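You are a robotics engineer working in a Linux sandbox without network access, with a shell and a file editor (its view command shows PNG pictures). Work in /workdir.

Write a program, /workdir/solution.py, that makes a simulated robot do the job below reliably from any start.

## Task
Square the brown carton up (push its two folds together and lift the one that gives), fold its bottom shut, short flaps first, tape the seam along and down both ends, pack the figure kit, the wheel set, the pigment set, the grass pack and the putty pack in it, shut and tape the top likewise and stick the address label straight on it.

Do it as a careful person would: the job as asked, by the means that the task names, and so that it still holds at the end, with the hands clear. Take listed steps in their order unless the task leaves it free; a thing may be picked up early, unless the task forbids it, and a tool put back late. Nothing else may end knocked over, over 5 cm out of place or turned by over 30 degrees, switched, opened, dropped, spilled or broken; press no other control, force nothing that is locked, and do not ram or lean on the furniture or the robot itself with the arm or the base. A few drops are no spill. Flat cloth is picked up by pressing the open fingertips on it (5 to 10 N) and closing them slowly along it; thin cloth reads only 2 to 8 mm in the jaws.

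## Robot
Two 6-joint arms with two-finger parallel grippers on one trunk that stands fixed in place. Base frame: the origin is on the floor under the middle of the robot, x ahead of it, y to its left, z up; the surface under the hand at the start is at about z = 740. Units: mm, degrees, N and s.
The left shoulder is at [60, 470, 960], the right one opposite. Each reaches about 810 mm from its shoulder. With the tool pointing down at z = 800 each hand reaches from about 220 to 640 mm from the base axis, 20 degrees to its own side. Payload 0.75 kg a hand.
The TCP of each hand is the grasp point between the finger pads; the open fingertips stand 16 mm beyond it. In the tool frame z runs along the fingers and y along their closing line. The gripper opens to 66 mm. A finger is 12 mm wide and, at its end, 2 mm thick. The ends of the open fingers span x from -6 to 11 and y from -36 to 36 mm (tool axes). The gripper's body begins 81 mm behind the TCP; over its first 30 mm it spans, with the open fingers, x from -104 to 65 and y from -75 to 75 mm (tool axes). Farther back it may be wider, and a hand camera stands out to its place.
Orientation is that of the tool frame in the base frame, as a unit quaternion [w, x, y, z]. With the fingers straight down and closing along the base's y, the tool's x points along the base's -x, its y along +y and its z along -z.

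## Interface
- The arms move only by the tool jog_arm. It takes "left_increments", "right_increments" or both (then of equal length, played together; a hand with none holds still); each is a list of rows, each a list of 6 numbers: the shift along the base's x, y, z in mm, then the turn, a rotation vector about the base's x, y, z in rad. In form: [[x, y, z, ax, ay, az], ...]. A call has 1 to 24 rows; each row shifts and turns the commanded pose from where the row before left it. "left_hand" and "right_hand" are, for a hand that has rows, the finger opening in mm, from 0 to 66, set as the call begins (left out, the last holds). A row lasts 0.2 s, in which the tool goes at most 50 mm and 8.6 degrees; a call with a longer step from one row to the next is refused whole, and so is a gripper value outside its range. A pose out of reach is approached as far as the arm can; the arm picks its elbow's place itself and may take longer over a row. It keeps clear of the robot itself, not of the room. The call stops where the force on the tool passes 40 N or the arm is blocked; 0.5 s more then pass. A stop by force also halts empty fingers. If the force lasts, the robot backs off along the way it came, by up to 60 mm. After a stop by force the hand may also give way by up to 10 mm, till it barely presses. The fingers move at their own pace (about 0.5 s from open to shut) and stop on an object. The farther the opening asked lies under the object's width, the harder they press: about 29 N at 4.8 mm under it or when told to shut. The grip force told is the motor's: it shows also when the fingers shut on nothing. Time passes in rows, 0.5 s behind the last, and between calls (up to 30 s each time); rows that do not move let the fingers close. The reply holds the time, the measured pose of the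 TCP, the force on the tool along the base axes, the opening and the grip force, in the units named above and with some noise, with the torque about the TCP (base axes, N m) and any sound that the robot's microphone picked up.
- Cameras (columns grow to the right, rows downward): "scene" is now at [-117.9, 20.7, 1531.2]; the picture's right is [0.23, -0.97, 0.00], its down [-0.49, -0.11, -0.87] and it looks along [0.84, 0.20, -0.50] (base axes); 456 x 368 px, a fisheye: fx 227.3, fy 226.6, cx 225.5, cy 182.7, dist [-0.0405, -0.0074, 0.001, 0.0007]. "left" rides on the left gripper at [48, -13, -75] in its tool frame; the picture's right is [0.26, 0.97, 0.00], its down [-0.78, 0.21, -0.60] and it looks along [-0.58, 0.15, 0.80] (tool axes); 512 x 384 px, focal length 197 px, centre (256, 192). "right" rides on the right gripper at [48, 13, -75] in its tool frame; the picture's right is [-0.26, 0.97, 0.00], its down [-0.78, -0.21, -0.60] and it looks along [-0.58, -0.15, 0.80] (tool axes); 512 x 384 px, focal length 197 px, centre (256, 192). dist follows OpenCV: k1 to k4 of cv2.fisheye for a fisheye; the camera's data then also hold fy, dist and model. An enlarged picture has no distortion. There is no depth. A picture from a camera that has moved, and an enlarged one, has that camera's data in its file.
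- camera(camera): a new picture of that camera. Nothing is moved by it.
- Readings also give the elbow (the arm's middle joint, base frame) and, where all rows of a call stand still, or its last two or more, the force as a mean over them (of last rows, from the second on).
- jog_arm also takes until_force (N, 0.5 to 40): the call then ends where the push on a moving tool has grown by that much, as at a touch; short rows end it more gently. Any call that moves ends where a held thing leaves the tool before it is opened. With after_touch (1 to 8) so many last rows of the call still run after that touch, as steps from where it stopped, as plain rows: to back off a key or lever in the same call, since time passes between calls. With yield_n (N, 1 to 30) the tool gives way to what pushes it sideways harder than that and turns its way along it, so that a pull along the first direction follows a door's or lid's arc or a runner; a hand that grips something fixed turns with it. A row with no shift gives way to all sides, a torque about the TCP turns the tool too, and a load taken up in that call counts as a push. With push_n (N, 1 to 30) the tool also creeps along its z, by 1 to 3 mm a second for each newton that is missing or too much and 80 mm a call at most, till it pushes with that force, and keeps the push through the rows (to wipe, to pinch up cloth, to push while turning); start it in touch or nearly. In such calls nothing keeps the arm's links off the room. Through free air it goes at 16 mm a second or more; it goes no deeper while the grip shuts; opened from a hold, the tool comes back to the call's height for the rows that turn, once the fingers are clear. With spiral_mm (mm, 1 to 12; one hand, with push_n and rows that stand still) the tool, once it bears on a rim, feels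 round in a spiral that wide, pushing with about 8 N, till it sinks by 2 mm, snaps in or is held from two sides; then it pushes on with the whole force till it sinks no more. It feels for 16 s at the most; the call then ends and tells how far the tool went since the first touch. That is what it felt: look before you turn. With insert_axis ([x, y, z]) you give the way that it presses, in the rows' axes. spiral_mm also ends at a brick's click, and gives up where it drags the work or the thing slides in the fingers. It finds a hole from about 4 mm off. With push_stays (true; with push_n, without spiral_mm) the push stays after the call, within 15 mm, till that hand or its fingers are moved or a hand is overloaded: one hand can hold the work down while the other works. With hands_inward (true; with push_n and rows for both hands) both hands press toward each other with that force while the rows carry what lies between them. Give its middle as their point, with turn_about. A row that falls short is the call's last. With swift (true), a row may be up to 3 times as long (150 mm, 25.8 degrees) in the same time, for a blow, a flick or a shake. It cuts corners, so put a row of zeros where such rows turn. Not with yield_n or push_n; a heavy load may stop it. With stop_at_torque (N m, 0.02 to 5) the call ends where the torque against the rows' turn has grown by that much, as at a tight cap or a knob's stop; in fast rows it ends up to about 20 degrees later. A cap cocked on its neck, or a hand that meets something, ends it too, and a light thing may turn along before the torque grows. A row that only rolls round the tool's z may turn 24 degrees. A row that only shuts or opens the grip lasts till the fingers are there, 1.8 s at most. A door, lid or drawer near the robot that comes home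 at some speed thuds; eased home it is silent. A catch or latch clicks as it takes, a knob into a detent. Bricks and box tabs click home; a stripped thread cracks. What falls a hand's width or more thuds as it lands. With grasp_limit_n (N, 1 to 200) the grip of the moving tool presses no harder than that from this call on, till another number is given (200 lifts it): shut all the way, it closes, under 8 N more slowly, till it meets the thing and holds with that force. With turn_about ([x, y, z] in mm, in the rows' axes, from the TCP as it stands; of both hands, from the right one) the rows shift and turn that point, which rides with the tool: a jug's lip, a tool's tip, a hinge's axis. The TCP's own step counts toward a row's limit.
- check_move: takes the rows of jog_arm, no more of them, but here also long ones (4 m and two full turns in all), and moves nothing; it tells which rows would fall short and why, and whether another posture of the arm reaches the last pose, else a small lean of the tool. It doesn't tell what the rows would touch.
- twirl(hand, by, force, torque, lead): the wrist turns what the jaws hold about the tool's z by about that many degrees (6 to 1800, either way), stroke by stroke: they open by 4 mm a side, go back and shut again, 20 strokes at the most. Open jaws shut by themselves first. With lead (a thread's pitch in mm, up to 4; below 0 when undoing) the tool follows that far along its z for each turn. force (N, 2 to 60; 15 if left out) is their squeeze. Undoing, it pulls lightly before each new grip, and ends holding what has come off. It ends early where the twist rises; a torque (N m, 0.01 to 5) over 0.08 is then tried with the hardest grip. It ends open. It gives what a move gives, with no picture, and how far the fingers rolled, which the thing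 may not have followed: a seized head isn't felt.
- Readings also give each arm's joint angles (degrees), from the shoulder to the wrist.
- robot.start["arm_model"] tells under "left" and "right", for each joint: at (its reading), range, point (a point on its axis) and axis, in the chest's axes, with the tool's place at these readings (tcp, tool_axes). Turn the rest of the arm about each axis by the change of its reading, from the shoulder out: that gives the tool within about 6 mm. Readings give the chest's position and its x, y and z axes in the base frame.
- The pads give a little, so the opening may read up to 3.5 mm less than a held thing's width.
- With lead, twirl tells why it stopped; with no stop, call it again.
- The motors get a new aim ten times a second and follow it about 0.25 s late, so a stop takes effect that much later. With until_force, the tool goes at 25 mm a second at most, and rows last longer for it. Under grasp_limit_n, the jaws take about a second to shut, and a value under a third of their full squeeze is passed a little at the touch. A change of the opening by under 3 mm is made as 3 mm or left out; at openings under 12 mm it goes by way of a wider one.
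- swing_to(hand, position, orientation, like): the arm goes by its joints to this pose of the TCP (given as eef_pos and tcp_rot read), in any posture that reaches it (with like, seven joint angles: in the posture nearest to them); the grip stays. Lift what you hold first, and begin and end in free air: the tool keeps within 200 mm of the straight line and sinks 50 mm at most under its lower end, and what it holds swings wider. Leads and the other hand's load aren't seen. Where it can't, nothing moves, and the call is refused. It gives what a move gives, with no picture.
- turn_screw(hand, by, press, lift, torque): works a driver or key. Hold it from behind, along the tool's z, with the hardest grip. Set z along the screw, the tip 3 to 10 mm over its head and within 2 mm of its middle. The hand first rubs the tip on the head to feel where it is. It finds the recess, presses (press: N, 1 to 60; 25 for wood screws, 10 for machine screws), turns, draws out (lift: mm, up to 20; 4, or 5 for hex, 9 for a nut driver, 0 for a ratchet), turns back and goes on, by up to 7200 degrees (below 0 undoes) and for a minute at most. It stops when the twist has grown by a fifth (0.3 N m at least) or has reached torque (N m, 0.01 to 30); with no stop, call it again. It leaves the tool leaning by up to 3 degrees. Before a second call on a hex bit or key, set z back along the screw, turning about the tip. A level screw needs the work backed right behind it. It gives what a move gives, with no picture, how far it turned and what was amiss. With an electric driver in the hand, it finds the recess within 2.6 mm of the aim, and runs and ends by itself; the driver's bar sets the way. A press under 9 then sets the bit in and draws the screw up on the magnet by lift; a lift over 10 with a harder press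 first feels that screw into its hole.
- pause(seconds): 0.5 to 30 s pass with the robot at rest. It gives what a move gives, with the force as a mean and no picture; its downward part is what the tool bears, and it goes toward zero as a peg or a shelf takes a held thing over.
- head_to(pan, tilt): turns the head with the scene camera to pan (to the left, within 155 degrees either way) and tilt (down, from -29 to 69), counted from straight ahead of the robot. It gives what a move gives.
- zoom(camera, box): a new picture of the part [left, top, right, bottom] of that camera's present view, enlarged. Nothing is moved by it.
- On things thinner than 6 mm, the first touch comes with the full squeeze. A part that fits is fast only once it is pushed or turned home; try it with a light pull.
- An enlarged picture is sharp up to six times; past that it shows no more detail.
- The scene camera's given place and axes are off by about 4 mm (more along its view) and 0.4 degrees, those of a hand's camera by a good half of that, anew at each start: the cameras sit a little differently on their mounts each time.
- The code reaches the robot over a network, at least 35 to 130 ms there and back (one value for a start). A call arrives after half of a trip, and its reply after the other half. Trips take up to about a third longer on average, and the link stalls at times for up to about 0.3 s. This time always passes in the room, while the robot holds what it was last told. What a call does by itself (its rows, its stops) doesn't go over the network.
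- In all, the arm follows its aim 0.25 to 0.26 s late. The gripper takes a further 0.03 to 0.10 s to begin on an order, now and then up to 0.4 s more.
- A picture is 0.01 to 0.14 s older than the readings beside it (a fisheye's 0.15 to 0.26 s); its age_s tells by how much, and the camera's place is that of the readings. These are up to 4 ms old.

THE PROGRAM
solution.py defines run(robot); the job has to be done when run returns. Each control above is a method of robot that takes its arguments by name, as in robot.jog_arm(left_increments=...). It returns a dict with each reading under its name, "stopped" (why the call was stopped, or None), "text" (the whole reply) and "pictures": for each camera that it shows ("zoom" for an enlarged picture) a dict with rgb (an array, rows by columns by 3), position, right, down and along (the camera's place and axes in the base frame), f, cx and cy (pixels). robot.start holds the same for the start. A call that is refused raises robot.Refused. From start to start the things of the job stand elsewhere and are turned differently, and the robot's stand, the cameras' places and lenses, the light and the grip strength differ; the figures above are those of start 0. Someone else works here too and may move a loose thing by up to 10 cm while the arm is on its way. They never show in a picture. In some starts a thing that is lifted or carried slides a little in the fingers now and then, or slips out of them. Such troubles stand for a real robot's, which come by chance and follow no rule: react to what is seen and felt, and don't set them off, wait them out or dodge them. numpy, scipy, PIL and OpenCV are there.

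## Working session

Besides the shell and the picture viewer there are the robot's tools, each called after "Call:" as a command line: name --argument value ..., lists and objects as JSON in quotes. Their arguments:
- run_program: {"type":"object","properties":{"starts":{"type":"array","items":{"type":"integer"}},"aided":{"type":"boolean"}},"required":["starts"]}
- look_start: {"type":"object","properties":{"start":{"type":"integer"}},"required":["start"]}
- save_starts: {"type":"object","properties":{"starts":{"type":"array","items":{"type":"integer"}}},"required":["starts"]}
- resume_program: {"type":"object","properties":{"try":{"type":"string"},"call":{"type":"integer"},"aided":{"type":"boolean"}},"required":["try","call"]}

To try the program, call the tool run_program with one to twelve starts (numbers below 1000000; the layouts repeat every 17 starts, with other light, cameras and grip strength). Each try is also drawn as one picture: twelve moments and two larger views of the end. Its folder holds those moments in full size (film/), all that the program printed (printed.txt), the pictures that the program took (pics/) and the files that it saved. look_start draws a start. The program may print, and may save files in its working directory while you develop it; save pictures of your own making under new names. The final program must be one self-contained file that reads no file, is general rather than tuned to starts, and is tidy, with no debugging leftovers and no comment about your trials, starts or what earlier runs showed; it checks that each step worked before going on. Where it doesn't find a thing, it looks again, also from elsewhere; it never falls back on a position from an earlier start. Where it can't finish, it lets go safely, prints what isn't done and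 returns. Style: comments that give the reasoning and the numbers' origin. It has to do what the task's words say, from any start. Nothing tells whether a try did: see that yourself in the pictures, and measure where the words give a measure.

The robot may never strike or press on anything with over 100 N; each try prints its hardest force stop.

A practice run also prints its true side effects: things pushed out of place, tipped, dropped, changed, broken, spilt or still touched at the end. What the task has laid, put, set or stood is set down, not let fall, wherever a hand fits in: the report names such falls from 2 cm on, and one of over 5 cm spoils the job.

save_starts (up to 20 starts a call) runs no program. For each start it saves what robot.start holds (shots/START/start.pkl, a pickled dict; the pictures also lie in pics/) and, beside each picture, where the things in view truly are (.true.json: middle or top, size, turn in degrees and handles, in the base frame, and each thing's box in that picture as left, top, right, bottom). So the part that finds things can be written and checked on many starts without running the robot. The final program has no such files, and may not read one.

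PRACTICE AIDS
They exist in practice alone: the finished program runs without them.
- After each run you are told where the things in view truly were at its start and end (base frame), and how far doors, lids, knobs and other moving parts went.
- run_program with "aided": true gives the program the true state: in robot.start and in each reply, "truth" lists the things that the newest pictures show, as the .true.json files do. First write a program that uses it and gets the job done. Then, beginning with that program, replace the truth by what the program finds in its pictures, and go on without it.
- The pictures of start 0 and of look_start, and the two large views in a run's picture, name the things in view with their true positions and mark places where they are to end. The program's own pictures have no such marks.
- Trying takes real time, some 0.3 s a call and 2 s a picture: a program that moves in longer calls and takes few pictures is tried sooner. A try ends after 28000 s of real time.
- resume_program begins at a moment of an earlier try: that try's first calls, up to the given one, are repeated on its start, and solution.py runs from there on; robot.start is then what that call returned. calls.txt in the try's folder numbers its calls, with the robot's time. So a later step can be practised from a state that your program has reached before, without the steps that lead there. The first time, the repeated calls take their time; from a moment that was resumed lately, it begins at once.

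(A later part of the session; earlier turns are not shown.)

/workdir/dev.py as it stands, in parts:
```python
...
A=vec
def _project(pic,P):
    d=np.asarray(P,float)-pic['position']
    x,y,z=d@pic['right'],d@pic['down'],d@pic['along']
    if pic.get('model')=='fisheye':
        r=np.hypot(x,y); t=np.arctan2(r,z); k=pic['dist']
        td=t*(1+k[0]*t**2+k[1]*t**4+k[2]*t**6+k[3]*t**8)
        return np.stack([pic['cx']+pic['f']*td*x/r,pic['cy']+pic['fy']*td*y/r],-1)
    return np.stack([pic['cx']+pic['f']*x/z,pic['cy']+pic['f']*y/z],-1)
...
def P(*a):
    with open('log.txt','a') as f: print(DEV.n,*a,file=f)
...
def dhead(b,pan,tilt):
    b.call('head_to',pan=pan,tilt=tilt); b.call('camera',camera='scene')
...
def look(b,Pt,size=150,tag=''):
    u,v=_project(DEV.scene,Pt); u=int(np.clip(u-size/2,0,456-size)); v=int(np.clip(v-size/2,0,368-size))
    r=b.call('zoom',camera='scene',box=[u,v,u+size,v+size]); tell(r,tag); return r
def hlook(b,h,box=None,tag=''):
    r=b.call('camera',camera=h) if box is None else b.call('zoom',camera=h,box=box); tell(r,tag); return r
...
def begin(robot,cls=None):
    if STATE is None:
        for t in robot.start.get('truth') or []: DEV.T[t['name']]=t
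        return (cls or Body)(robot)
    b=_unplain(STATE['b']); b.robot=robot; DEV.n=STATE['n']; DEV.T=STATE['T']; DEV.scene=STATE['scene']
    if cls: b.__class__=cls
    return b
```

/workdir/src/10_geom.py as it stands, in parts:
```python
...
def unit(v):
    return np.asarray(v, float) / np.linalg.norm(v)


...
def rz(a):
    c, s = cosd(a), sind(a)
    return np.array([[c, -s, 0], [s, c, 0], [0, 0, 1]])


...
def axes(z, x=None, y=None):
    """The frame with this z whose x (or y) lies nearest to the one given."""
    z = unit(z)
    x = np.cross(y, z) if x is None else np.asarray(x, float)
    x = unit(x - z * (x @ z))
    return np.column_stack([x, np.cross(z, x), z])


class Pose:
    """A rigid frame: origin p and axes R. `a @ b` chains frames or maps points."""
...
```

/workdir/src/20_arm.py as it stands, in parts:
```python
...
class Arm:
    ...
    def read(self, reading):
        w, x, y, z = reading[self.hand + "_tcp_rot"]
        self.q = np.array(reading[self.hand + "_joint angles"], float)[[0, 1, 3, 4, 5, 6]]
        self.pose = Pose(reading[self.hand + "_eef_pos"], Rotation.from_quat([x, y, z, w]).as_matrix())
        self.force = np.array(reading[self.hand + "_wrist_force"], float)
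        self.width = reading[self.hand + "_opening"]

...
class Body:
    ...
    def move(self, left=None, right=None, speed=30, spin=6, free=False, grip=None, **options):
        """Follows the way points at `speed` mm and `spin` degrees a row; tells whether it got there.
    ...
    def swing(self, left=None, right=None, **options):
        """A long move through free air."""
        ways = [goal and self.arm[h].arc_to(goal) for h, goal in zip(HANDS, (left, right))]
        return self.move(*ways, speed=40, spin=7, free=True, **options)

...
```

```bash
cd /workdir && cat src/20_arm.py && cat dev.py && cat mk.py && cat L && cat env.py
```

```text
# ---------------------------------------------------------------- the arms

# Link lengths, the upper arm's bend and the joint ranges follow from robot.start["arm_model"].
UPPER_ARM, FOREARM, WRIST, BEND = 305.9, 300.0, 200.0, 11.3
Q_MIN, Q_MAX = vec(-175, -104, 2, -175, -105, -175), vec(175, 70, 178, 175, 126, 175)
MIRROR = {"left": -1, "right": 1}
TOOL_AT_ZERO = np.column_stack([-Z, Y, X])
# By so many degrees a soft joint trails its command (friction) and sags per 300 mm of lever.
FRICTION = vec(0.20, 0.52, 0.45, 0.23, 0.25, 0.18)
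SAG = vec(0, 0.58, 0.45, 1.05, 0.3, 0)


def shoulder(hand):
    return vec(60, -470 * MIRROR[hand], 960)


def links(hand, q):
    """Elbow, wrist, the tool's pose and the six joints' axes at the joint angles q."""
    m = MIRROR[hand]
    base = rz(m * q[0])
    elbow = shoulder(hand) + UPPER_ARM * base @ vec(sind(q[1] + BEND), 0, cosd(q[1] + BEND))
    fore = base @ ry(q[1] + q[2] - 90) @ rx(m * q[3])
    wrist = elbow + FOREARM * fore[:, 0]
    R = fore @ ry(q[4]) @ rx(m * q[5]) @ TOOL_AT_ZERO
    spin = np.array([m * Z, base[:, 1], base[:, 1], m * fore[:, 0], fore[:, 1], m * R[:, 2]])
    return elbow, wrist, Pose(wrist + WRIST * R[:, 2], R), spin


def forward(hand, q):
    return links(hand, q)[2]


def gravity_levers(hand, q, beyond_wrist=134.0):
    """How far the hand's weight, so far beyond the wrist, turns each joint, per 300 mm."""
    elbow, wrist, tool, spin = links(hand, q)
    weight = wrist + beyond_wrist * tool.R[:, 2]
    pivots = np.array([shoulder(hand)] * 2 + [elbow] + [wrist] * 3)
    return -np.cross(spin, weight - pivots)[:, 2] / 300


def inverse(hand, pose, near=None):
    """Joint angles for a tool pose: of the wrist's two postures the one nearer to `near`."""
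    m = MIRROR[hand]
    d = pose.p - WRIST * pose.R[:, 2] - shoulder(hand)
    reach = np.linalg.norm(d)
    if not 100 < reach < UPPER_ARM + FOREARM - 2:
        return None
    rise = np.degrees(np.arcsin(d[2] / reach))
    lift, drop = (np.degrees(np.arccos((a * a + reach * reach - b * b) / (2 * a * reach)))
                  for a, b in ((UPPER_ARM, FOREARM), (FOREARM, UPPER_ARM)))
    lean, pitch = 90 - rise - lift - BEND, drop - rise
    M = (rz(heading(d)) @ ry(pitch)).T @ pose.R @ TOOL_AT_ZERO.T
    bend = np.degrees(np.arccos(np.clip(M[0, 0], -1, 1)))
    roll, spin = heading([-M[2, 0], M[1, 0]]), heading([M[0, 2], M[0, 1]])
    both = [vec(m * heading(d), lean, pitch + 90 - lean, m * wrap(roll + k), s * bend, m * wrap(spin + k))
            for k, s in ((0, 1), (180, -1))]
    return both[0] if near is None else min(both, key=lambda q: np.abs(q - near).sum())


def slack(q):
    """Degrees to the nearest joint limit; below zero the pose is out of reach."""
    return -90.0 if q is None else min((q - Q_MIN).min(), (Q_MAX - q).min())


class Arm:
    """Turns wanted tool poses into commands that lead the soft joints by their lag."""

    def __init__(self, hand, reading):
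        self.hand = hand
        self.trim = np.zeros(6)     # what is left of the lag, learnt in free air
        self.read(reading)
        self.restart()

    def restart(self):
        """At the start and after a stop the robot's command is the one that holds the tool where it is."""
        self.drag = np.zeros(6)     # the way each joint last moved, -1 to 1
        self.q_goal = self.q
        self.sent = self.command(self.pose)
        self.drag[:] = 0

    def read(self, reading):
        w, x, y, z = reading[self.hand + "_tcp_rot"]
        self.q = np.array(reading[self.hand + "_joint angles"], float)[[0, 1, 3, 4, 5, 6]]
        self.pose = Pose(reading[self.hand + "_eef_pos"], Rotation.from_quat([x, y, z, w]).as_matrix())
        self.force = np.array(reading[self.hand + "_wrist_force"], float)
        self.width = reading[self.hand + "_opening"]

    def command(self, goal):
        q = inverse(self.hand, goal, self.q_goal)
        if slack(q) < 1.5:
            raise Trouble(f"the {self.hand} hand can't reach {np.round(goal.p)} {q}")
        self.drag = np.clip(self.drag + (q - self.q_goal) / 0.15, -1, 1)
        self.goal, self.q_goal = goal, q
        led = q + FRICTION * self.drag - SAG * gravity_levers(self.hand, q)
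        return forward(self.hand, led).nudged(self.trim)

    def held_back(self):
        """The step by which the tool is off its goal: in free air about nothing."""
        return self.goal.step_to(self.pose)

    def arc_to(self, goal, steps=10):
        """Way points that turn the joints evenly, which keeps the wrist off its limits."""
        q = inverse(self.hand, goal)
        if slack(q) < 1.5:
            raise Trouble(f"the {self.hand} hand can't reach {np.round(goal.p)} {q}")
        return [forward(self.hand, self.q_goal + t * (q - self.q_goal)) for t in np.linspace(0, 1, steps + 1)[1:]]


class Body:
    """The robot's two arms, moved singly or together along way points."""

    def __init__(self, robot):
        self.robot = robot
        self.arm = {hand: Arm(hand, robot.start) for hand in HANDS}

    def call(self, tool, **args):
        reply = getattr(self.robot, tool)(**args)
        if "left_eef_pos" in reply:
            for arm in self.arm.values():
                arm.read(reply)
        return reply

    def move(self, left=None, right=None, speed=30, spin=6, free=False, grip=None, **options):
        """Follows the way points at `speed` mm and `spin` degrees a row; tells whether it got there.

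        With `free` nothing is touched at the end, so what lag is left there corrects later moves.
        """
        ways = {h: w if isinstance(w, list) else [w] for h, w in zip(HANDS, (left, right)) if w is not None}
        poses = {h: [] for h in ways}
        for i in range(max(map(len, ways.values()))):
            legs = {h: (poses[h][-1] if i else self.arm[h].goal, w[min(i, len(w) - 1)]) for h, w in ways.items()}
            steps = [a.step_to(b) for a, b in legs.values()]
            n = int(np.ceil(max(max(np.linalg.norm(s[:3]) / speed, np.linalg.norm(s[3:]) / spin, 0.5) for s in steps) - 1e-6))
            for h, (a, b) in legs.items():
                poses[h] += [a.toward(b, k / n) for k in range(1, n + 1)]
        for first in range(0, len(poses[h]), 24):
            args = {h + "_hand": o for h, o in (grip or {}).items()}
            for h in ways:
                arm, rows = self.arm[h], []
                for goal in poses[h][first:first + 24]:
                    step = arm.sent.step_to(arm.command(goal))
                    step[:3] *= min(1, 49.5 / (np.linalg.norm(step[:3]) + 1e-9))
                    step[3:] *= min(1, 8.5 / (np.linalg.norm(step[3:]) + 1e-9))
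                    arm.sent = arm.sent.nudged(step)
                    rows.append([*step[:3], *np.radians(step[3:])])
                args[h + "_increments"] = rows
            reply = self.call("jog_arm", **args, **options)
            if reply["stopped"] or "out of reach" in reply["text"]:
                for h in ways:
                    self.arm[h].restart()
                return False
        if free:
            for h in ways:
                self.arm[h].trim -= 0.5 * self.arm[h].held_back()
        return True

    def swing(self, left=None, right=None, **options):
        """A long move through free air."""
        ways = [goal and self.arm[h].arc_to(goal) for h, goal in zip(HANDS, (left, right))]
        return self.move(*ways, speed=40, spin=7, free=True, **options)

    def grip(self, hand, opening, rows=3, **options):
        self.call("jog_arm", **{hand + "_increments": [[0] * 6] * rows, hand + "_hand": opening}, **options)
        return self.arm[hand].width
# ======== development harness ========
import pickle, json
np.set_printoptions(precision=1,suppress=True,linewidth=200)
A=vec
def _project(pic,P):
    d=np.asarray(P,float)-pic['position']
    x,y,z=d@pic['right'],d@pic['down'],d@pic['along']
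    if pic.get('model')=='fisheye':
        r=np.hypot(x,y); t=np.arctan2(r,z); k=pic['dist']
        td=t*(1+k[0]*t**2+k[1]*t**4+k[2]*t**6+k[3]*t**8)
        return np.stack([pic['cx']+pic['f']*td*x/r,pic['cy']+pic['fy']*td*y/r],-1)
    return np.stack([pic['cx']+pic['f']*x/z,pic['cy']+pic['f']*y/z],-1)
class DEV: n=0; T={}; scene=None; log=[]; verbose=True; last=None; robot=None
def P(*a):
    with open('log.txt','a') as f: print(DEV.n,*a,file=f)
_call=Body.call
def call(s,tool,**kw):
    r=_call(s,tool,**kw); DEV.n+=1; DEV.last=r
    for t in r.get('truth') or []: DEV.T[t['name']]=dict(t,n=DEV.n)
    if 'scene' in (r.get('pictures') or {}): DEV.scene={k:v for k,v in r['pictures']['scene'].items() if k!='rgb'}
    if tool not in('camera','zoom'):
        extra=[l for l in r['text'].split('\n') if not l.startswith(('left_','right_','time','chest','head','stops so far')) and not (l.startswith(('left joints allow','right joints allow')))]
        if extra: P('   >>',' | '.join(extra)[:220])
    elif r.get('truth') is not None:
        pic=r['pictures'].get('zoom') or r['pictures'].get(kw['camera'])
        pickle.dump(dict(pic=dict(pic,rgb=None),truth=r['truth'],arms={h:(a.pose.p,a.pose.R,a.q,a.width) for h,a in s.arm.items()},kw=kw),open(f'p{DEV.n:04d}.pkl','wb'))
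        cv2.imwrite(f'p{DEV.n:04d}.png',pic['rgb'][...,::-1])
    return r
Body.call=call
def show(s,h):
    a=s.arm[h]; e=a.held_back()
    P(h[0],a.pose.p.round().astype(int),'e',e[:3],e[3:].round().astype(int),'F',a.force.round().astype(int),'o',a.width,'q',a.q.round().astype(int))
_move=Body.move
def move(s,left=None,right=None,**kw):
    ok=_move(s,left,right,**kw)
    if DEV.verbose:
        for h,w in zip(HANDS,(left,right)):
            if w is not None: show(s,h)
    return ok
Body.move=move
_grip=Body.grip
def grip(s,hand,opening,**kw):
    w=_grip(s,hand,opening,**kw); P(hand[0],'grip',opening,'->',w); return w
Body.grip=grip
def dhead(b,pan,tilt):
    b.call('head_to',pan=pan,tilt=tilt); b.call('camera',camera='scene')
def tell(r,tag=''):
    o=[]
    for t in r.get('truth') or []:
        n=t['name']; I=lambda v:[int(x) for x in v]
        if n=='brown carton': o.append(f"C{I(t['centre'])} yaw{t['yaw']:.0f} tilt{t['tilt']}")
        elif n=='brown carton inside': o.append(f"In{I(t['top'])}")
        elif 'now' in t: o.append(''.join(w[0] if w!='bottom' else 'B' for w in n.split()[2:] if w!='flap')+f"={t['now']:.0f}")
        elif 'gun' in n: o.append(f"gun{I(t['centre'])} {t['yaw']:.0f} {t['tilt']}")
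        elif n not in('figure kit','wheel set','pigment set','grass pack','putty pack','address label','label feeder','carton leaflet'): o.append(str(t))
    P('T',tag,' '.join(sorted(o)))
def look(b,Pt,size=150,tag=''):
    u,v=_project(DEV.scene,Pt); u=int(np.clip(u-size/2,0,456-size)); v=int(np.clip(v-size/2,0,368-size))
    r=b.call('zoom',camera='scene',box=[u,v,u+size,v+size]); tell(r,tag); return r
def hlook(b,h,box=None,tag=''):
    r=b.call('camera',camera=h) if box is None else b.call('zoom',camera=h,box=box); tell(r,tag); return r
def _plain(o):
    if isinstance(o,dict): return {k:_plain(v) for k,v in o.items() if k!='robot'}
    if isinstance(o,(list,tuple)): return type(o)(_plain(v) for v in o)
    if hasattr(o,'__dict__') and type(o).__name__ in globals(): return {'__cls':type(o).__name__,**_plain(o.__dict__)}
    return o
def _unplain(o):
    if isinstance(o,dict):
        d={k:_unplain(v) for k,v in o.items() if k!='__cls'}
        if '__cls' in o:
            x=object.__new__(globals()[o['__cls']]); x.__dict__.update(d); return x
        return d
    if isinstance(o,(list,tuple)): return type(o)(_unplain(v) for v in o)
    return o
def ck(b,name):
    pickle.dump(dict(b=_plain(b),n=DEV.n,T=DEV.T,scene=DEV.scene),open(f'ck_{name}.pkl','wb')); P('CK',name)
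def begin(robot,cls=None):
    if STATE is None:
        for t in robot.start.get('truth') or []: DEV.T[t['name']]=t
        return (cls or Body)(robot)
    b=_unplain(STATE['b']); b.robot=robot; DEV.n=STATE['n']; DEV.T=STATE['T']; DEV.scene=STATE['scene']
    if cls: b.__class__=cls
    return b
#!/usr/bin/env python3
"""mk.py exp.py [run ckname]: build solution.py from src + dev harness + experiment, with an embedded checkpoint"""
import sys,base64,glob,pickle,zlib
src='\n\n'.join(open(f).read() for f in sorted(glob.glob('src/*.py')))+'\n'+open('dev.py').read()
st='STATE=None\n'
if len(sys.argv)>2:
    f=glob.glob(f'runs/{sys.argv[2]}*/ck_{sys.argv[3]}.pkl')[0]
    b=open(f,'rb').read(); print(f,'call',pickle.loads(b)['n'])
    st=f'import base64,zlib\nSTATE=pickle.loads(zlib.decompress(base64.b64decode({base64.b64encode(zlib.compress(b))!r})))\n'
open('solution.py','w').write(src+st+open(sys.argv[1]).read())
compile(open('solution.py').read(),'solution.py','exec')
#!/bin/bash
# L [cols w]: log of newest run + mosaic of its pictures in v/a.png
d=$(ls -dt /workdir/runs/*/ | head -1); echo $d; cat $d/log.txt | cut -c1-${W:-240}
f=$(ls $d/p*.png 2>/dev/null | tail -${N:-12}); [ -n "$f" ] && python3 /workdir/mos.py /workdir/v/a.png ${1:-4} ${2:-380} $f
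import glob
for f in sorted(glob.glob('/workdir/src/*.py')): exec(compile(open(f).read(),f,'exec'))
STATE=None
exec(open('/workdir/dev.py').read())
```

View /workdir/start0/pics/000_scene.png

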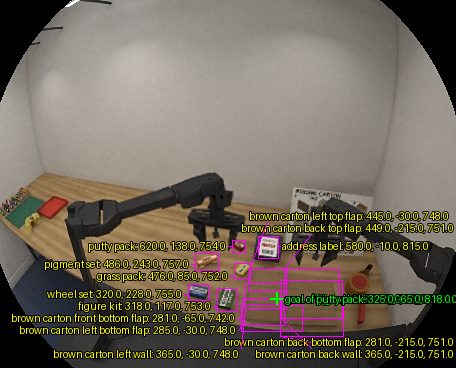

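```bash
cd /workdir && cat e3.py; ls runs; ls runs/017_start0; cat start0/pics/000_scene.json; python3 -c "
import json;d=json.load(open('shots/0/pics/000_scene.true.json'));print(json.dumps(d)[:6000])"; ls v
```

```text
def run(robot):
    b=B(robot,STATE)
    rng=np.random.default_rng(0)
    def rnd(h):
        while True:
            p=A(rng.uniform(230,480),-SG[h]*rng.uniform(150,380),rng.uniform(920,1050))
            if h=='right': p[1]=max(p[1],-330)
            z=unit(A(rng.uniform(-.3,.8),SG[h]*rng.uniform(-.3,.8),-1)); R=rot(z,rng.uniform(-60,60))@frame(z,Y)
            q=ik(h,p,R)
            if q is not None and margin(q)>12 and q[4]>25 and q[2]>25: return p,R
    out=[]
    for i in range(10):
        b.jmove(left=rnd('left'),right=rnd('right'),quiet=True)
        for h in HANDS: out.append((h,b.cmd[h],b.pose(h),b.q(h),b.r[h+'_wrist_force'],b.r[h+'_ft_torque']))
        for k in range(7):
            if k%2==0: d={h:unit(rng.normal(size=3))*rng.choice([5,12,25]) for h in HANDS}; w={h:rot(rng.normal(size=3),rng.uniform(0,4)) for h in HANDS}
            b.move(**{h:(b.cmd[h][0]+d[h],w[h]@b.cmd[h][1]) for h in HANDS},v=rng.choice([5,15]),quiet=True)
            for h in HANDS: out.append((h,b.cmd[h],b.pose(h),b.q(h),b.r[h+'_wrist_force'],b.r[h+'_ft_torque']))
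    pickle.dump(out,open('fric.pkl','wb'))
002_start1
003_start0
004_start0
005_start0
006_start0
007_start0
008_start0
009_start1
009_start3
010_start0
011_start0
012_start0
013_start0
014_start0
015_start0
016_start0
017_start0
calls.txt
ck_a.pkl
ck_b.pkl
film
film.png
log.txt
p0002.pkl
p0002.png
p0010.pkl
p0010.png
p0012.pkl
p0012.png
p0014.pkl
p0014.png
p0016.pkl
p0016.png
pics
printed.txt
solution.py
{"position": [-117.9, 20.7, 1531.2], "right": [0.2259, -0.9741, 0.0], "down": [-0.4859, -0.1127, -0.8667], "along": [0.8443, 0.1958, -0.4988], "f": 227.3, "cx": 225.5, "cy": 182.7, "fy": 226.6, "dist": [-0.0405, -0.0074, 0.001, 0.0007], "model": "fisheye", "age_s": 0.204}{"time_s": 0.0, "things": [{"name": "brown carton", "centre": [365.0, -65.0, 742.0], "size": [220.0, 91.0, 4.0], "yaw": -90.0, "tilt": 0, "foot_top_z": [740.0, 743.0]}, {"name": "figure kit", "centre": [318.0, 117.0, 753.0], "size": [84.0, 52.0, 26.0], "yaw": 177.0, "tilt": 0, "foot_top_z": [740.0, 766.0], "box": [217, 288, 236, 311]}, {"name": "brown carton inside", "top": [325.0, -65.0, 818.0], "size": [208.0, 138.0], "yaw": -90.0}, {"name": "wheel set", "centre": [320.0, 228.0, 755.0], "size": [66.0, 44.0, 30.0], "yaw": 90.0, "tilt": 0, "foot_top_z": [740.0, 770.0], "box": [188, 284, 208, 300]}, {"name": "pigment set", "centre": [486.0, 243.0, 757.0], "size": [88.0, 34.0, 34.0], "yaw": -48.0, "tilt": 0, "foot_top_z": [740.0, 774.0], "box": [195, 253, 218, 270]}, {"name": "grass pack", "centre": [476.0, 85.0, 752.0], "size": [58.0, 42.0, 24.0], "yaw": -24.0, "tilt": 0, "foot_top_z": [740.0, 764.0], "box": [234, 263, 250, 278]}, {"name": "putty pack", "centre": [620.0, 138.0, 754.0], "size": [78.0, 30.0, 28.0], "yaw": 61.0, "tilt": 0, "foot_top_z": [740.0, 768.0], "box": [232, 240, 245, 252]}, {"name":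 "address label", "centre": [580.0, -10.0, 815.0], "size": [76.0, 114.0, 0.0], "yaw": -90.0, "tilt": 0, "foot_top_z": [814.0, 816.0], "box": [258, 236, 278, 258]}, {"name": "brown carton back bottom flap", "centre": [281.0, -215.0, 751.0], "handles": [[251.0, -251.0, 751.0]], "moves": "turns", "axis": [0.0, -1.0, 0.0], "pivot": [319.0, -215.0, 751.0], "now": 0.0, "shut_open": [90.0, 0.0], "box": [280, 297, 343, 336]}, {"name": "brown carton back wall", "centre": [365.0, -215.0, 751.0], "moves": "turns", "axis": [-1.0, 0.0, 0.0], "pivot": [365.0, -325.0, 749.0], "now": 178.0, "shut_open": [90.0, 0.0], "box": [281, 280, 342, 318]}, {"name": "brown carton front bottom flap", "centre": [281.0, -65.0, 742.0], "handles": [[251.0, -29.0, 742.0]], "moves": "turns", "axis": [0.0, 1.0, 0.0], "pivot": [319.0, -65.0, 742.0], "now": 0.0, "shut_open": [90.0, 0.0], "box": [241, 305, 302, 331]}, {"name": "brown carton left bottom flap", "centre": [285.0, -30.0, 748.0], "handles": [[255.0, -54.0, 749.0]], "moves": "turns", "axis": [0.0, -1.0, 0.03], "pivot": [323.0, -30.0, 748.0], "now": 0.0, "shut_open": [90.0, 0.0], "box": [242, 299, 284, 325]}, {"name": "brown carton left wall", "centre": [365.0, -30.0, 748.0], "moves": "turns", "axis": [-1.0, 0.0, 0.0], "pivot": [365.0, -105.0, 749.0], "now": 2.0, "shut_open": [90.0, 0.0], "box": [245, 283, 286, 308]}, {"name": "brown carton back top flap", "centre": [449.0, -215.0, 751.0], "handles": [[479.0, -215.0, 751.0]], "moves": "turns", "axis": [0.0, 1.0, 0.0], "pivot": [411.0, -215.0, 751.0], "now": 0.0, "shut_open": [90.0, 0.0], "box": [284, 268, 338, 298]}, {"name": "brown carton front top flap", "centre": [449.0, -65.0, 742.0], "handles": [[479.0, -65.0, 742.0]], "moves": "turns", "axis": [0.0, -1.0, 0.0], "pivot": [411.0, -65.0, 742.0],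 "now": 0.0, "shut_open": [90.0, 0.0]}, {"name": "brown carton left top flap", "centre": [445.0, -30.0, 748.0], "handles": [[475.0, -30.0, 748.0]], "moves": "turns", "axis": [0.0, 1.0, -0.03], "pivot": [407.0, -30.0, 748.0], "now": 0.0, "shut_open": [90.0, 0.0], "box": [249, 269, 286, 291]}]}
a.png
```

```bash
cd /workdir && cat runs/017_start0/log.txt | cut -c1-200; sed -n '/^STATE/,$p' runs/015_start0/solution.py | cut -c1-220; ls pics; cat runs/017_start0/printed.txt | tail -30
```

```text
3 l [323 300 999] e [ 2.7 -0.1 -0.9] [0 0 0] F [ 8 -6  2] o 66.0 q [ 33  -7 110   0  77  33]
3 r [ 305 -110  912] e [ 0.2  0.8 -4. ] [-1  1  0] F [2 1 4] o 0.0 q [56 20 91  0 70 55]
4 r [ 304 -110  804] e [-1.5  0.6 -1.9] [0 0 0] F [0 3 5] o 0.0 q [56 30 99  0 52 56]
5 r [ 304 -110  780] e [-1.   0.7 -1.3] [0 0 0] F [2 2 4] o 0.0 q [56 33 99  0 48 56]
6 r [ 304 -110  770] e [-1.2  0.2 -1.1] [0 0 0] F [2 2 5] o 0.0 q [ 56  34 100   0  47  56]
6 CK a
7 r [ 304 -112  766] e [-1.1 -1.2 -0.5] [0 0 0] F [-1 -3  6] o 0.0 q [ 56  34 100   0  47  56]
8 r grip 15 -> 0.0
9 r [ 304 -111  811] e [-0.6 -0.7 -5. ] [-1  0  0] F [ 0  0 -9] o 1.2 q [56 29 98  0 54 56]
10 T  C[365, -60, 767] yaw-88 tilt12 In[325, -78, 841] bB=-3 bw=167 fB=0 ft=0 lB=-1 lt=0 lw=13 rB=-0
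11 r [ 305 -110  801] e [0.3 0.7 0.2] [0 0 0] F [1 3 5] o 0.9 q [56 30 99  0 51 56]
12 T  C[366, -59, 762] yaw-88 tilt10 In[326, -74, 837] bB=-3 bw=170 fB=0 ft=0 lB=-1 lt=0 lw=10 rB=1
13 r grip 0 -> 0.0
14 T  C[365, -58, 742] yaw-88 tilt0 In[326, -59, 819] bB=-1 bw=178 fB=0 ft=-0 lB=-1 lt=0 lw=2 rB=1
15 r [ 305 -111  842] e [-0.2 -0.5 -3.6] [0 0 0] F [ 1  0 -7] o 0.0 q [56 26 97  0 58 56]
16 T  C[365, -58, 742] yaw-88 tilt0 In[326, -59, 819] bB=-1 bw=178 fB=0 ft=-0 lB=-1 lt=0 lw=2 rB=1
16 CK b
STATE=None
def run(robot):
    b=begin(robot); L,R=b.arm['left'],b.arm['right']
    dhead(b,-10,58)
    c=A(365,-65,740)

    RR=axes(-Z,y=Y)
    b.swing(left=Pose(A(320,300,1000),RR),right=tip(A(305,-110.5,900),RR),grip={'right':0})
    b.move(right=tip(A(305,-110.5,790),RR),speed=20,free=True)
    b.move(right=tip(A(305,-110.5,765),RR),speed=10,free=True)
    b.move(right=tip(A(305,-110.5,755),RR),speed=5,free=True)
    hlook(b,'right',[200,90,330,220])
    b.move(right=tip(A(305,-110.5,745),RR),speed=3)
    hlook(b,'right',[200,90,330,220])
    ck(b,'a')
    b.grip('right',15)
    hlook(b,'right',[200,90,330,220])
    b.move(right=tip(A(305,-110.5,765),RR),speed=3)
    look(b,c+A(0,-75,60),150)
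    b.move(right=tip(A(305,-110.5,800),RR),speed=5)
    look(b,c+A(0,-75,60),150)
```

View /workdir/runs/017_start0/film.png

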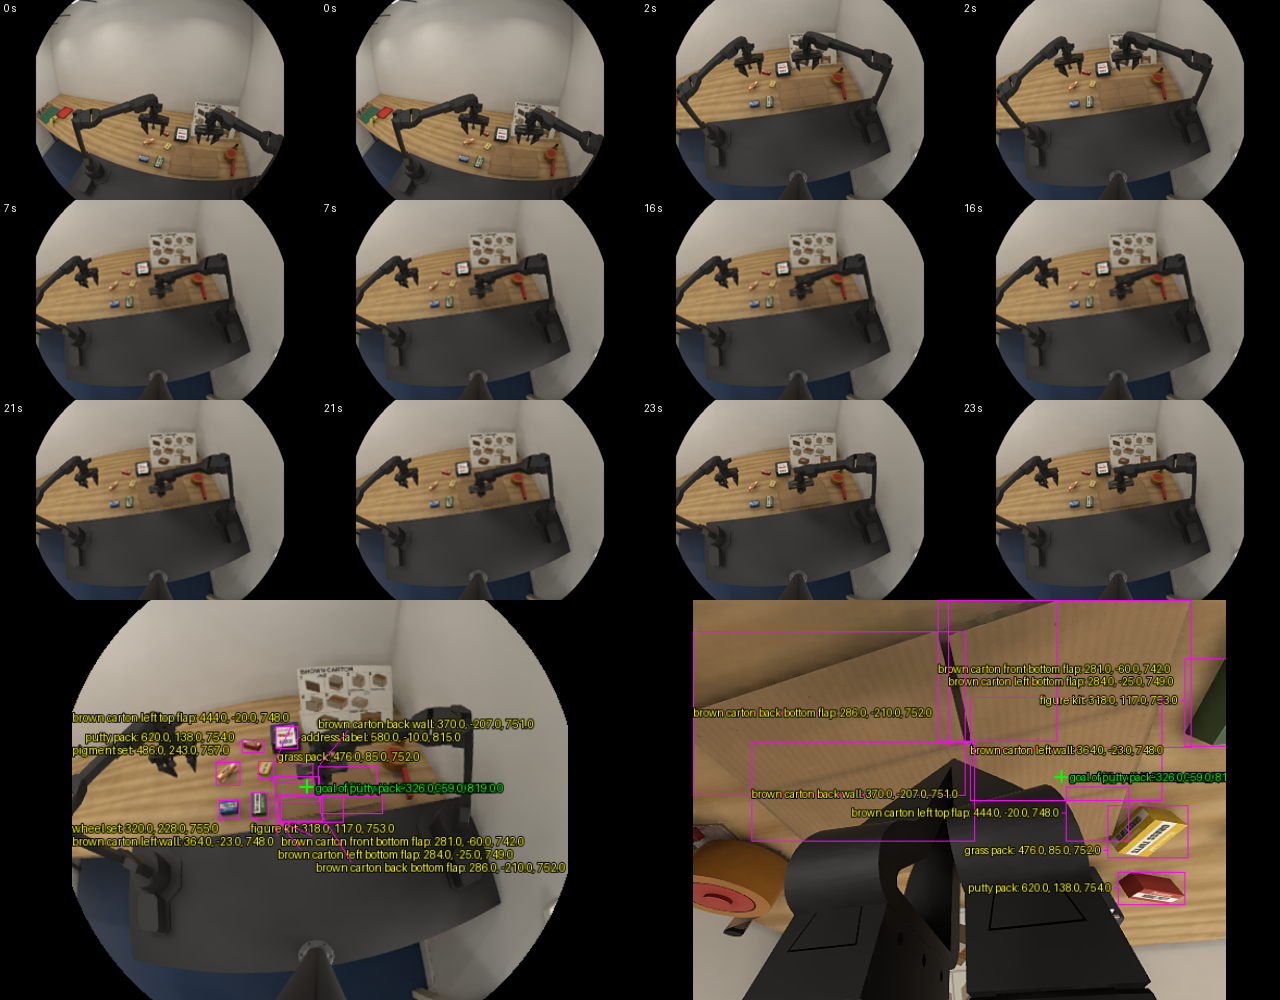

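```bash
cd /workdir && cat > e1.py <<'E'
def run(robot):
    b=begin(robot); L,R=b.arm['left'],b.arm['right']
    dhead(b,-30,50)
    g=A(394,-433,769)
    RR=axes(-Z,y=Y)
    b.swing(left=Pose(A(320,300,1000),RR),right=Pose(A(400,-150,1050),RR))
    r=look(b,g,90)
    P([t for t in r['truth'] if 'gun' in t['name']])
    look(b,A(520,-440,769),45)
    look(b,A(734,-300,873),130)
    b.swing(right=Pose(A(520,-430,900),RR))
    hlook(b,'right')
    hlook(b,'right',[130,20,380,210])
    b.move(right=Pose(A(600,-430,860),RR),free=True)
    hlook(b,'right')
    hlook(b,'right',[130,20,380,210])
    b.move(right=Pose(A(420,-430,900),RR),free=True)
    hlook(b,'right')
E
python3 mk.py e1.py
```

```text
(no output)
```

Call:
run_program --starts '[0]' --aided true

```text
start 0: the program ran to its end; ended at 12 s after 14 calls; force stops 0; side effects: none; picture: runs/018_start0/film.png
truly, at the start (base frame, mm): brown carton middle [365.0, -65.0, 742.0], turned -90.0 degrees; figure kit middle [318.0, 117.0, 753.0], turned 177.0 degrees; brown carton inside top [325.0, -65.0, 818.0], turned -90.0 degrees; wheel set middle [320.0, 228.0, 755.0], turned 90.0 degrees; pigment set middle [486.0, 243.0, 757.0], turned -48.0 degrees; grass pack middle [476.0, 85.0, 752.0], turned -24.0 degrees; putty pack middle [620.0, 138.0, 754.0], turned 61.0 degrees; address label middle [580.0, -10.0, 815.0], turned -90.0 degrees; brown carton back bottom flap middle [281.0, -215.0, 751.0], turned to 0.0 degrees (shut 90.0, open 0.0); brown carton back wall middle [365.0, -215.0, 751.0], turned to 178.0 degrees (shut 90.0, open 0.0); brown carton front bottom flap middle [281.0, -65.0, 742.0], turned to 0.0 degrees (shut 90.0, open 0.0); brown carton left bottom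 flap middle [285.0, -30.0, 748.0], turned to 0.0 degrees (shut 90.0, open 0.0); brown carton left wall middle [365.0, -30.0, 748.0], turned to 2.0 degrees (shut 90.0, open 0.0); brown carton back top flap middle [449.0, -215.0, 751.0], turned to 0.0 degrees (shut 90.0, open 0.0); brown carton front top flap middle [449.0, -65.0, 742.0], turned to 0.0 degrees (shut 90.0, open 0.0); brown carton left top flap middle [445.0, -30.0, 748.0], turned to 0.0 degrees (shut 90.0, open 0.0)
truly, at the end (base frame, mm): brown carton middle [365.0, -65.0, 742.0], turned -90.0 degrees; figure kit middle [318.0, 117.0, 753.0], turned 177.0 degrees; brown carton inside top [325.0, -65.0, 818.0], turned -90.0 degrees; wheel set middle [320.0, 228.0, 755.0], turned 90.0 degrees; pigment set middle [486.0, 243.0, 757.0], turned -48.0 degrees; grass pack middle [476.0, 85.0, 752.0], turned -24.0 degrees; putty pack middle [620.0, 138.0, 754.0], turned 61.0 degrees; address label middle [580.0, -10.0, 815.0], turned -90.0 degrees; red tape gun middle [394.0, -433.0, 769.0], turned -10.0 degrees; brown carton right top flap middle [445.0, -250.0, 744.0], turned to -0.0 degrees (shut 90.0, open 0.0); brown carton right wall middle [365.0, -250.0, 744.0], turned to 2.0 degrees (shut 90.0, open 0.0); brown carton back top flap middle [449.0, -215.0, 751.0], turned to 0.0 degrees (shut 90.0, open 0.0); brown carton back wall middle [365.0, -215.0, 751.0], turned to 178.0 degrees (shut 90.0, open 0.0); brown carton back bottom flap middle [281.0, -215.0, 751.0], turned to 0.0 degrees (shut 90.0, open 0.0); carton leaflet middle [734.0, -300.0, 873.0], turned -90.0 degrees; brown carton front top flap middle [449.0, -65.0, 742.0], turned to 0.0 degrees (shut 90.0, open 0.0)
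truly, parts that move: brown carton back bottom flap turns from 90 (shut) to 0 (open) degrees: 0 at the start, 0 to 0 on the way, 0 at the end; brown carton back wall turns from 90 (shut) to 0 (open) degrees: 178 at the start, 178 to 178 on the way, 178 at the end; brown carton front bottom flap turns from 90 (shut) to 0 (open) degrees: 0 at the start, 0 to 0 on the way, 0 at the end; brown carton left bottom flap turns from 90 (shut) to 0 (open) degrees: 0 at the start, 0 to 0 on the way, 0 at the end; brown carton left wall turns from 90 (shut) to 0 (open) degrees: 2 at the start, 2 to 2 on the way, 2 at the end; brown carton back top flap turns from 90 (shut) to 0 (open) degrees: 0 at the start, 0 to 0 on the way, 0 at the end; brown carton front top flap turns from 90 (shut) to 0 (open) degrees: 0 at the start, 0 to 0 on the way, 0 at the end; brown carton left top flap turns from 90 (shut) to 0 (open) degrees: 0 at the start, 0 to 0 on the way, 0 at the end
```

```bash
cd /workdir && ./L 3 600
```

```text
/workdir/runs/018_start0/
3 l [322 300 999] e [ 2.3 -0.5 -1. ] [0 0 0] F [ 7 -6  1] o 66.0 q [ 33  -8 110   0  77  33]
3 r [ 400 -150 1046] e [-0.1 -0.5 -4.4] [-1  1  0] F [-10 -11  -7] o 66.0 q [43 23 61  0 97 43]
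4 T  C[365, -65, 742] yaw-90 tilt0 In[325, -65, 818] bB=0 bt=0 bw=178 fB=0 ft=0 lB=0 lt=0 lw=2
4 []
5 T  C[365, -65, 742] yaw-90 tilt0 In[325, -65, 818] bB=0 bt=0 bw=178 fB=0 ft=0 lB=0 lt=0 lw=2
6 T  C[365, -65, 742] yaw-90 tilt0 In[325, -65, 818] bB=0 bt=0 bw=178 fB=0 ft=0 lB=0 lt=0 lw=2
7 r [ 519 -431  898] e [-0.7 -1.1 -2.2] [0 0 0] F [1 1 5] o 66.0 q [ 5 25 86  0 69  5]
8 T  C[365, -65, 742] yaw-90 tilt0 In[325, -65, 818] bB=0 bt=0 bw=178 ft=0 gun[394, -433, 769] -10 0 lB=0 rt=-0
9 T  C[365, -65, 742] yaw-90 tilt0 In[325, -65, 818] bB=0 bt=0 bw=178 ft=0 gun[394, -433, 769] -10 0 lB=0 rt=-0
10 r [ 599 -428  860] e [-0.9  1.7 -0.5] [0 0 0] F [-16  -1   0] o 66.0 q [ 4 44 61  0 76  4]
11 T  C[365, -65, 742] yaw-90 tilt0 In[325, -65, 818] bB=0 bt=0 bw=178 ft=0 gun[394, -433, 769] -10 0 lB=0 rt=-0
12 T  C[365, -65, 742] yaw-90 tilt0 In[325, -65, 818] bB=0 bt=0 bw=178 ft=0 gun[394, -433, 769] -10 0 lB=0 lw=2
13 r [ 421 -428  898] e [ 1.2  2.1 -2.1] [0 0 0] F [11  1 -2] o 66.0 q [  7   9 111   0  60   7]
14 T  C[365, -65, 742] yaw-90 tilt0 In[325, -65, 818] bB=0 bt=0 bw=178 ft=0 gun[394, -433, 769] -10 0 rt=-0 rw=2
```

View /workdir/v/a.png

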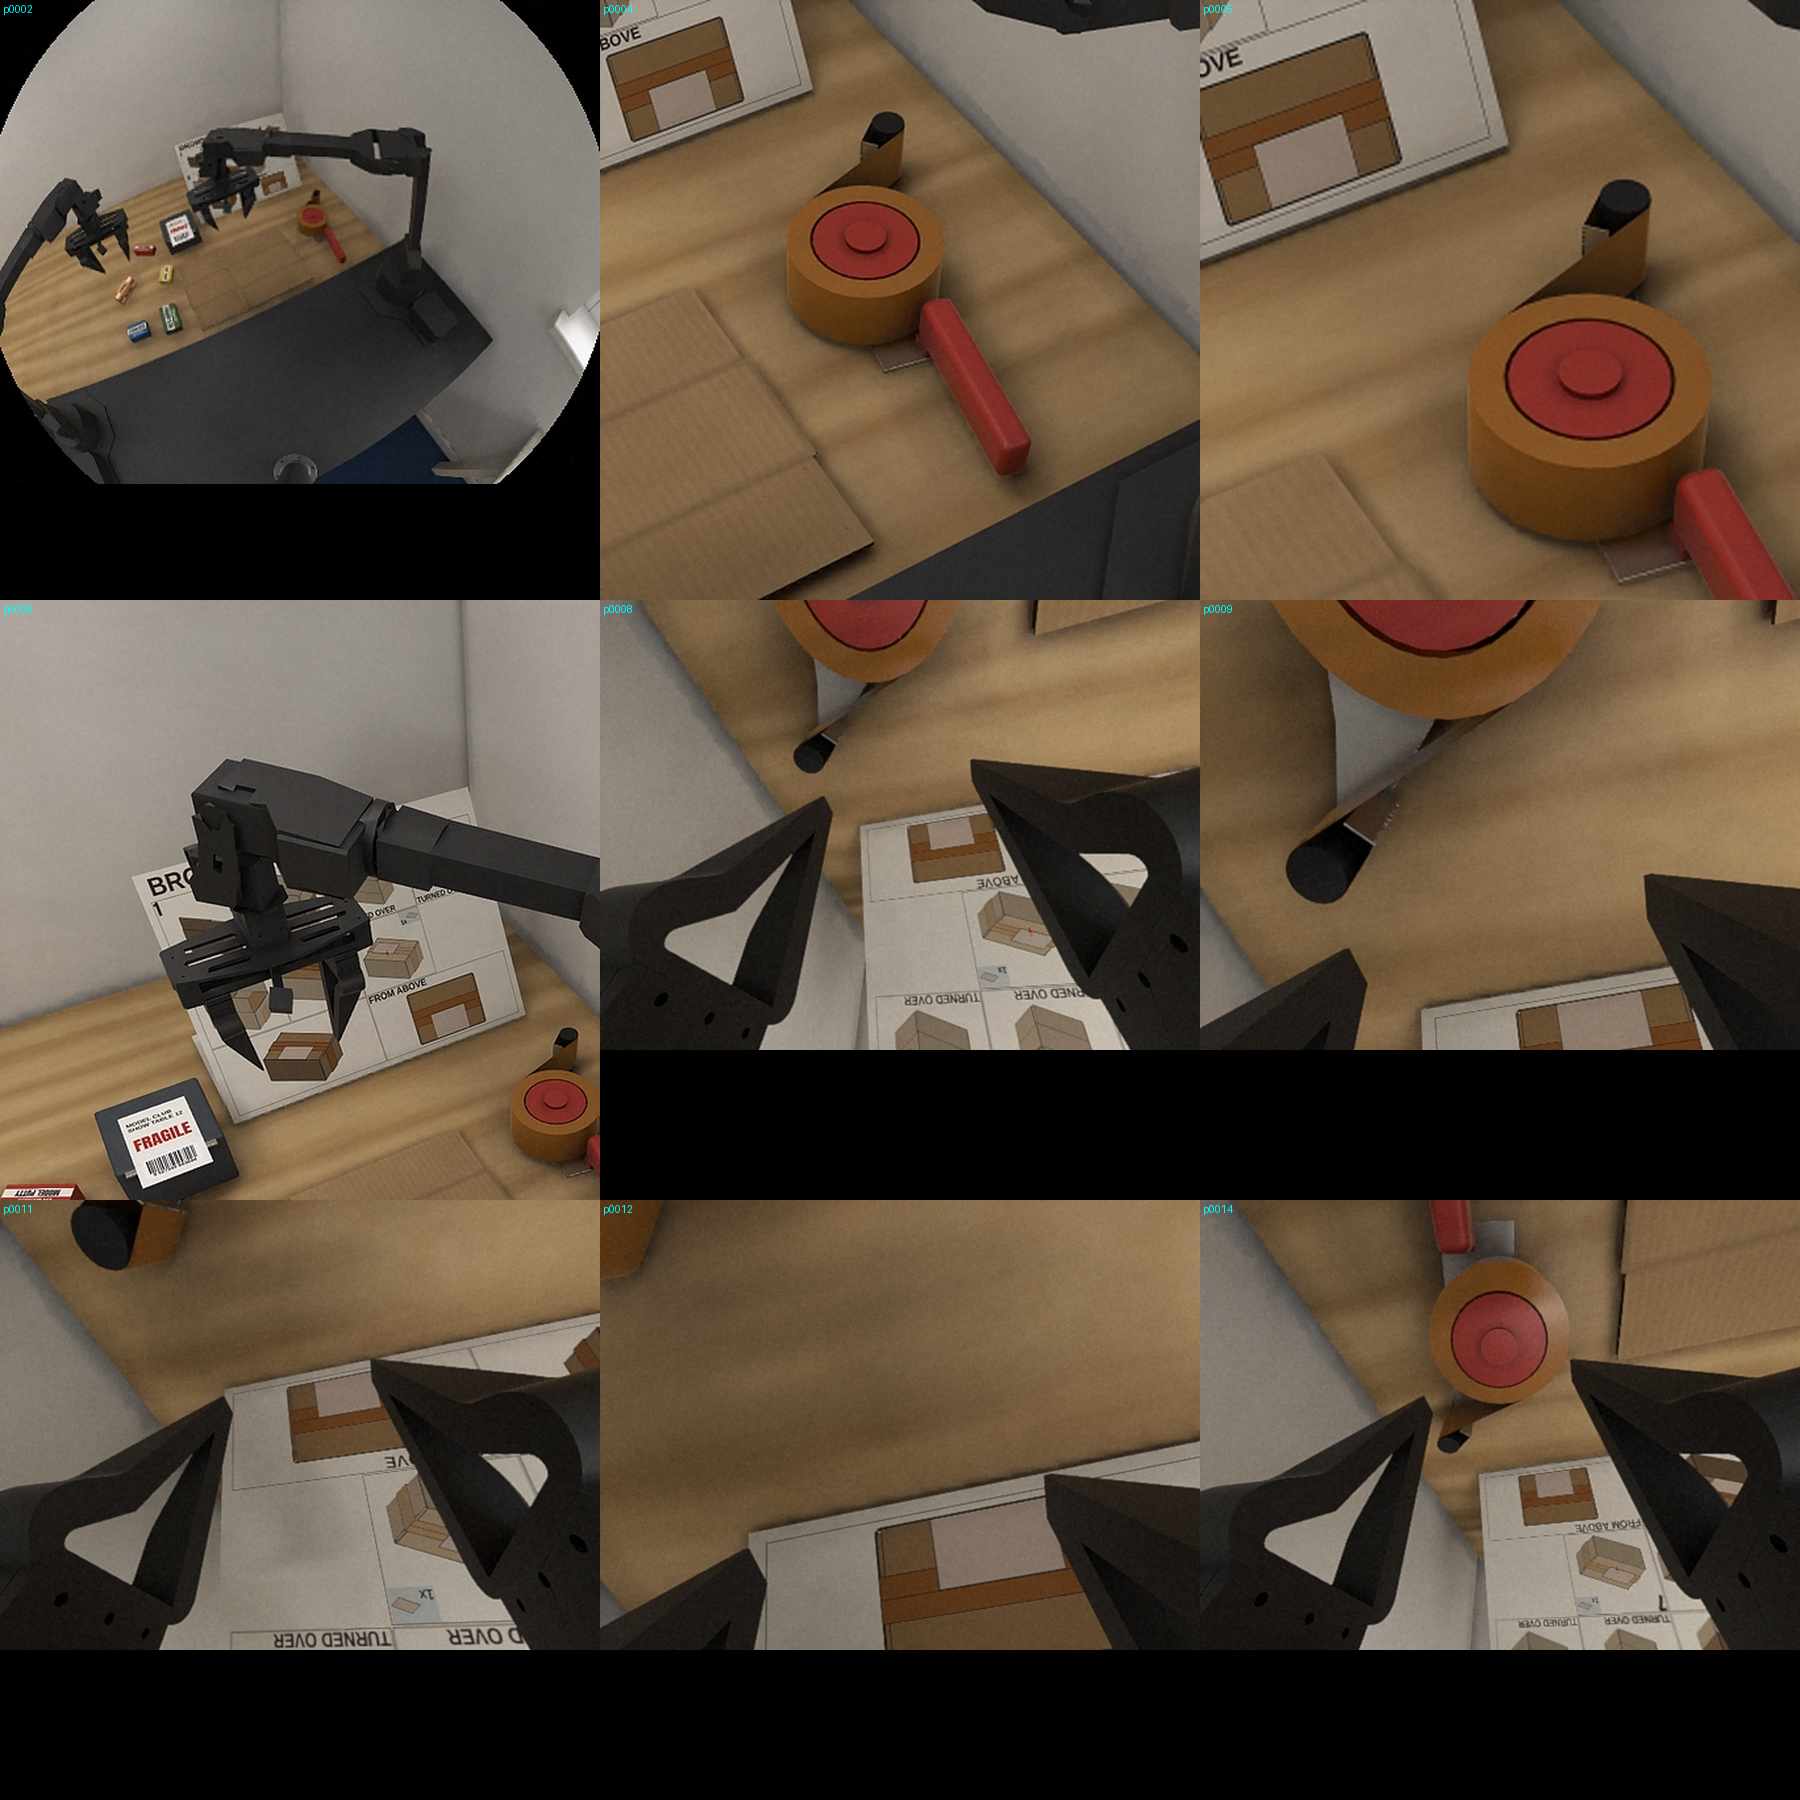

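```bash
cd /workdir && cat > vw.py <<'E'
import pickle,glob,cv2,numpy as np
exec(open('/workdir/env.py').read())
def load(run,n):
    d=glob.glob(f'/workdir/runs/{run}*')[0]
    k=pickle.load(open(f'{d}/p{n:04d}.pkl','rb')); k['pic']['rgb']=cv2.imread(f'{d}/p{n:04d}.png')[...,::-1]
    for a in('position','right','down','along'): k['pic'][a]=np.array(k['pic'][a],float)
    return k
def ray(p,u,v): return unit(p['along']+(u-p['cx'])/p['f']*p['right']+(v-p['cy'])/p['f']*p['down'])
def atz(p,u,v,z): r=ray(p,u,v); return p['position']+r*(z-p['position'][2])/r[2]
def ortho(p,c,z,half=(170,90),s=4,yaw=0):
    """top view at height z; picture right = frame x, up = frame y"""
    u,v=np.meshgrid(np.arange(-half[0],half[0],1/s),-np.arange(-half[1],half[1],1/s))
    Pw=np.stack([u,v,0*u],-1)@rz(yaw).T+A(c[0],c[1],z)
    m=_project(p,Pw).astype(np.float32)
    im=cv2.remap(np.ascontiguousarray(p['rgb']),m[...,0],m[...,1],cv2.INTER_CUBIC)
    for k in range(-400,400,20):
        x=int((k+half[0])*s); y=int((half[1]-k)*s)
        if 0<=x<im.shape[1]: cv2.line(im,(x,0),(x,8),(0,255,255),1); cv2.putText(im,str(k),(x-10,20),0,.35,(0,255,255))
        if 0<=y<im.shape[0]: cv2.line(im,(0,y),(8,y),(0,255,255),1); cv2.putText(im,str(k),(10,y+4),0,.35,(0,255,255))
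    return im
def save(im,n='a'): cv2.imwrite(f'/workdir/v/{n}.png',np.ascontiguousarray(im[...,::-1]))
E
python3 - <<'E'
exec(open('/workdir/vw.py').read())
a=load('018',4); b=load('018',14); c=load('018',9)
print([t for t in b['truth'] if 'gun' in t['name']])
save(np.vstack([ortho(a['pic'],(394,-433),794,yaw=-10,s=3.5),ortho(b['pic'],(394,-433),794,yaw=-10,s=3.5)]))
E
```

```text
[{'name': 'red tape gun', 'centre': [394.0, -433.0, 769.0], 'size': [307.0, 125.0, 58.0], 'yaw': -10.0, 'tilt': 0, 'foot_top_z': [740.0, 798.0], 'handles': [[299.0, -434.0, 769.0]]}]
```

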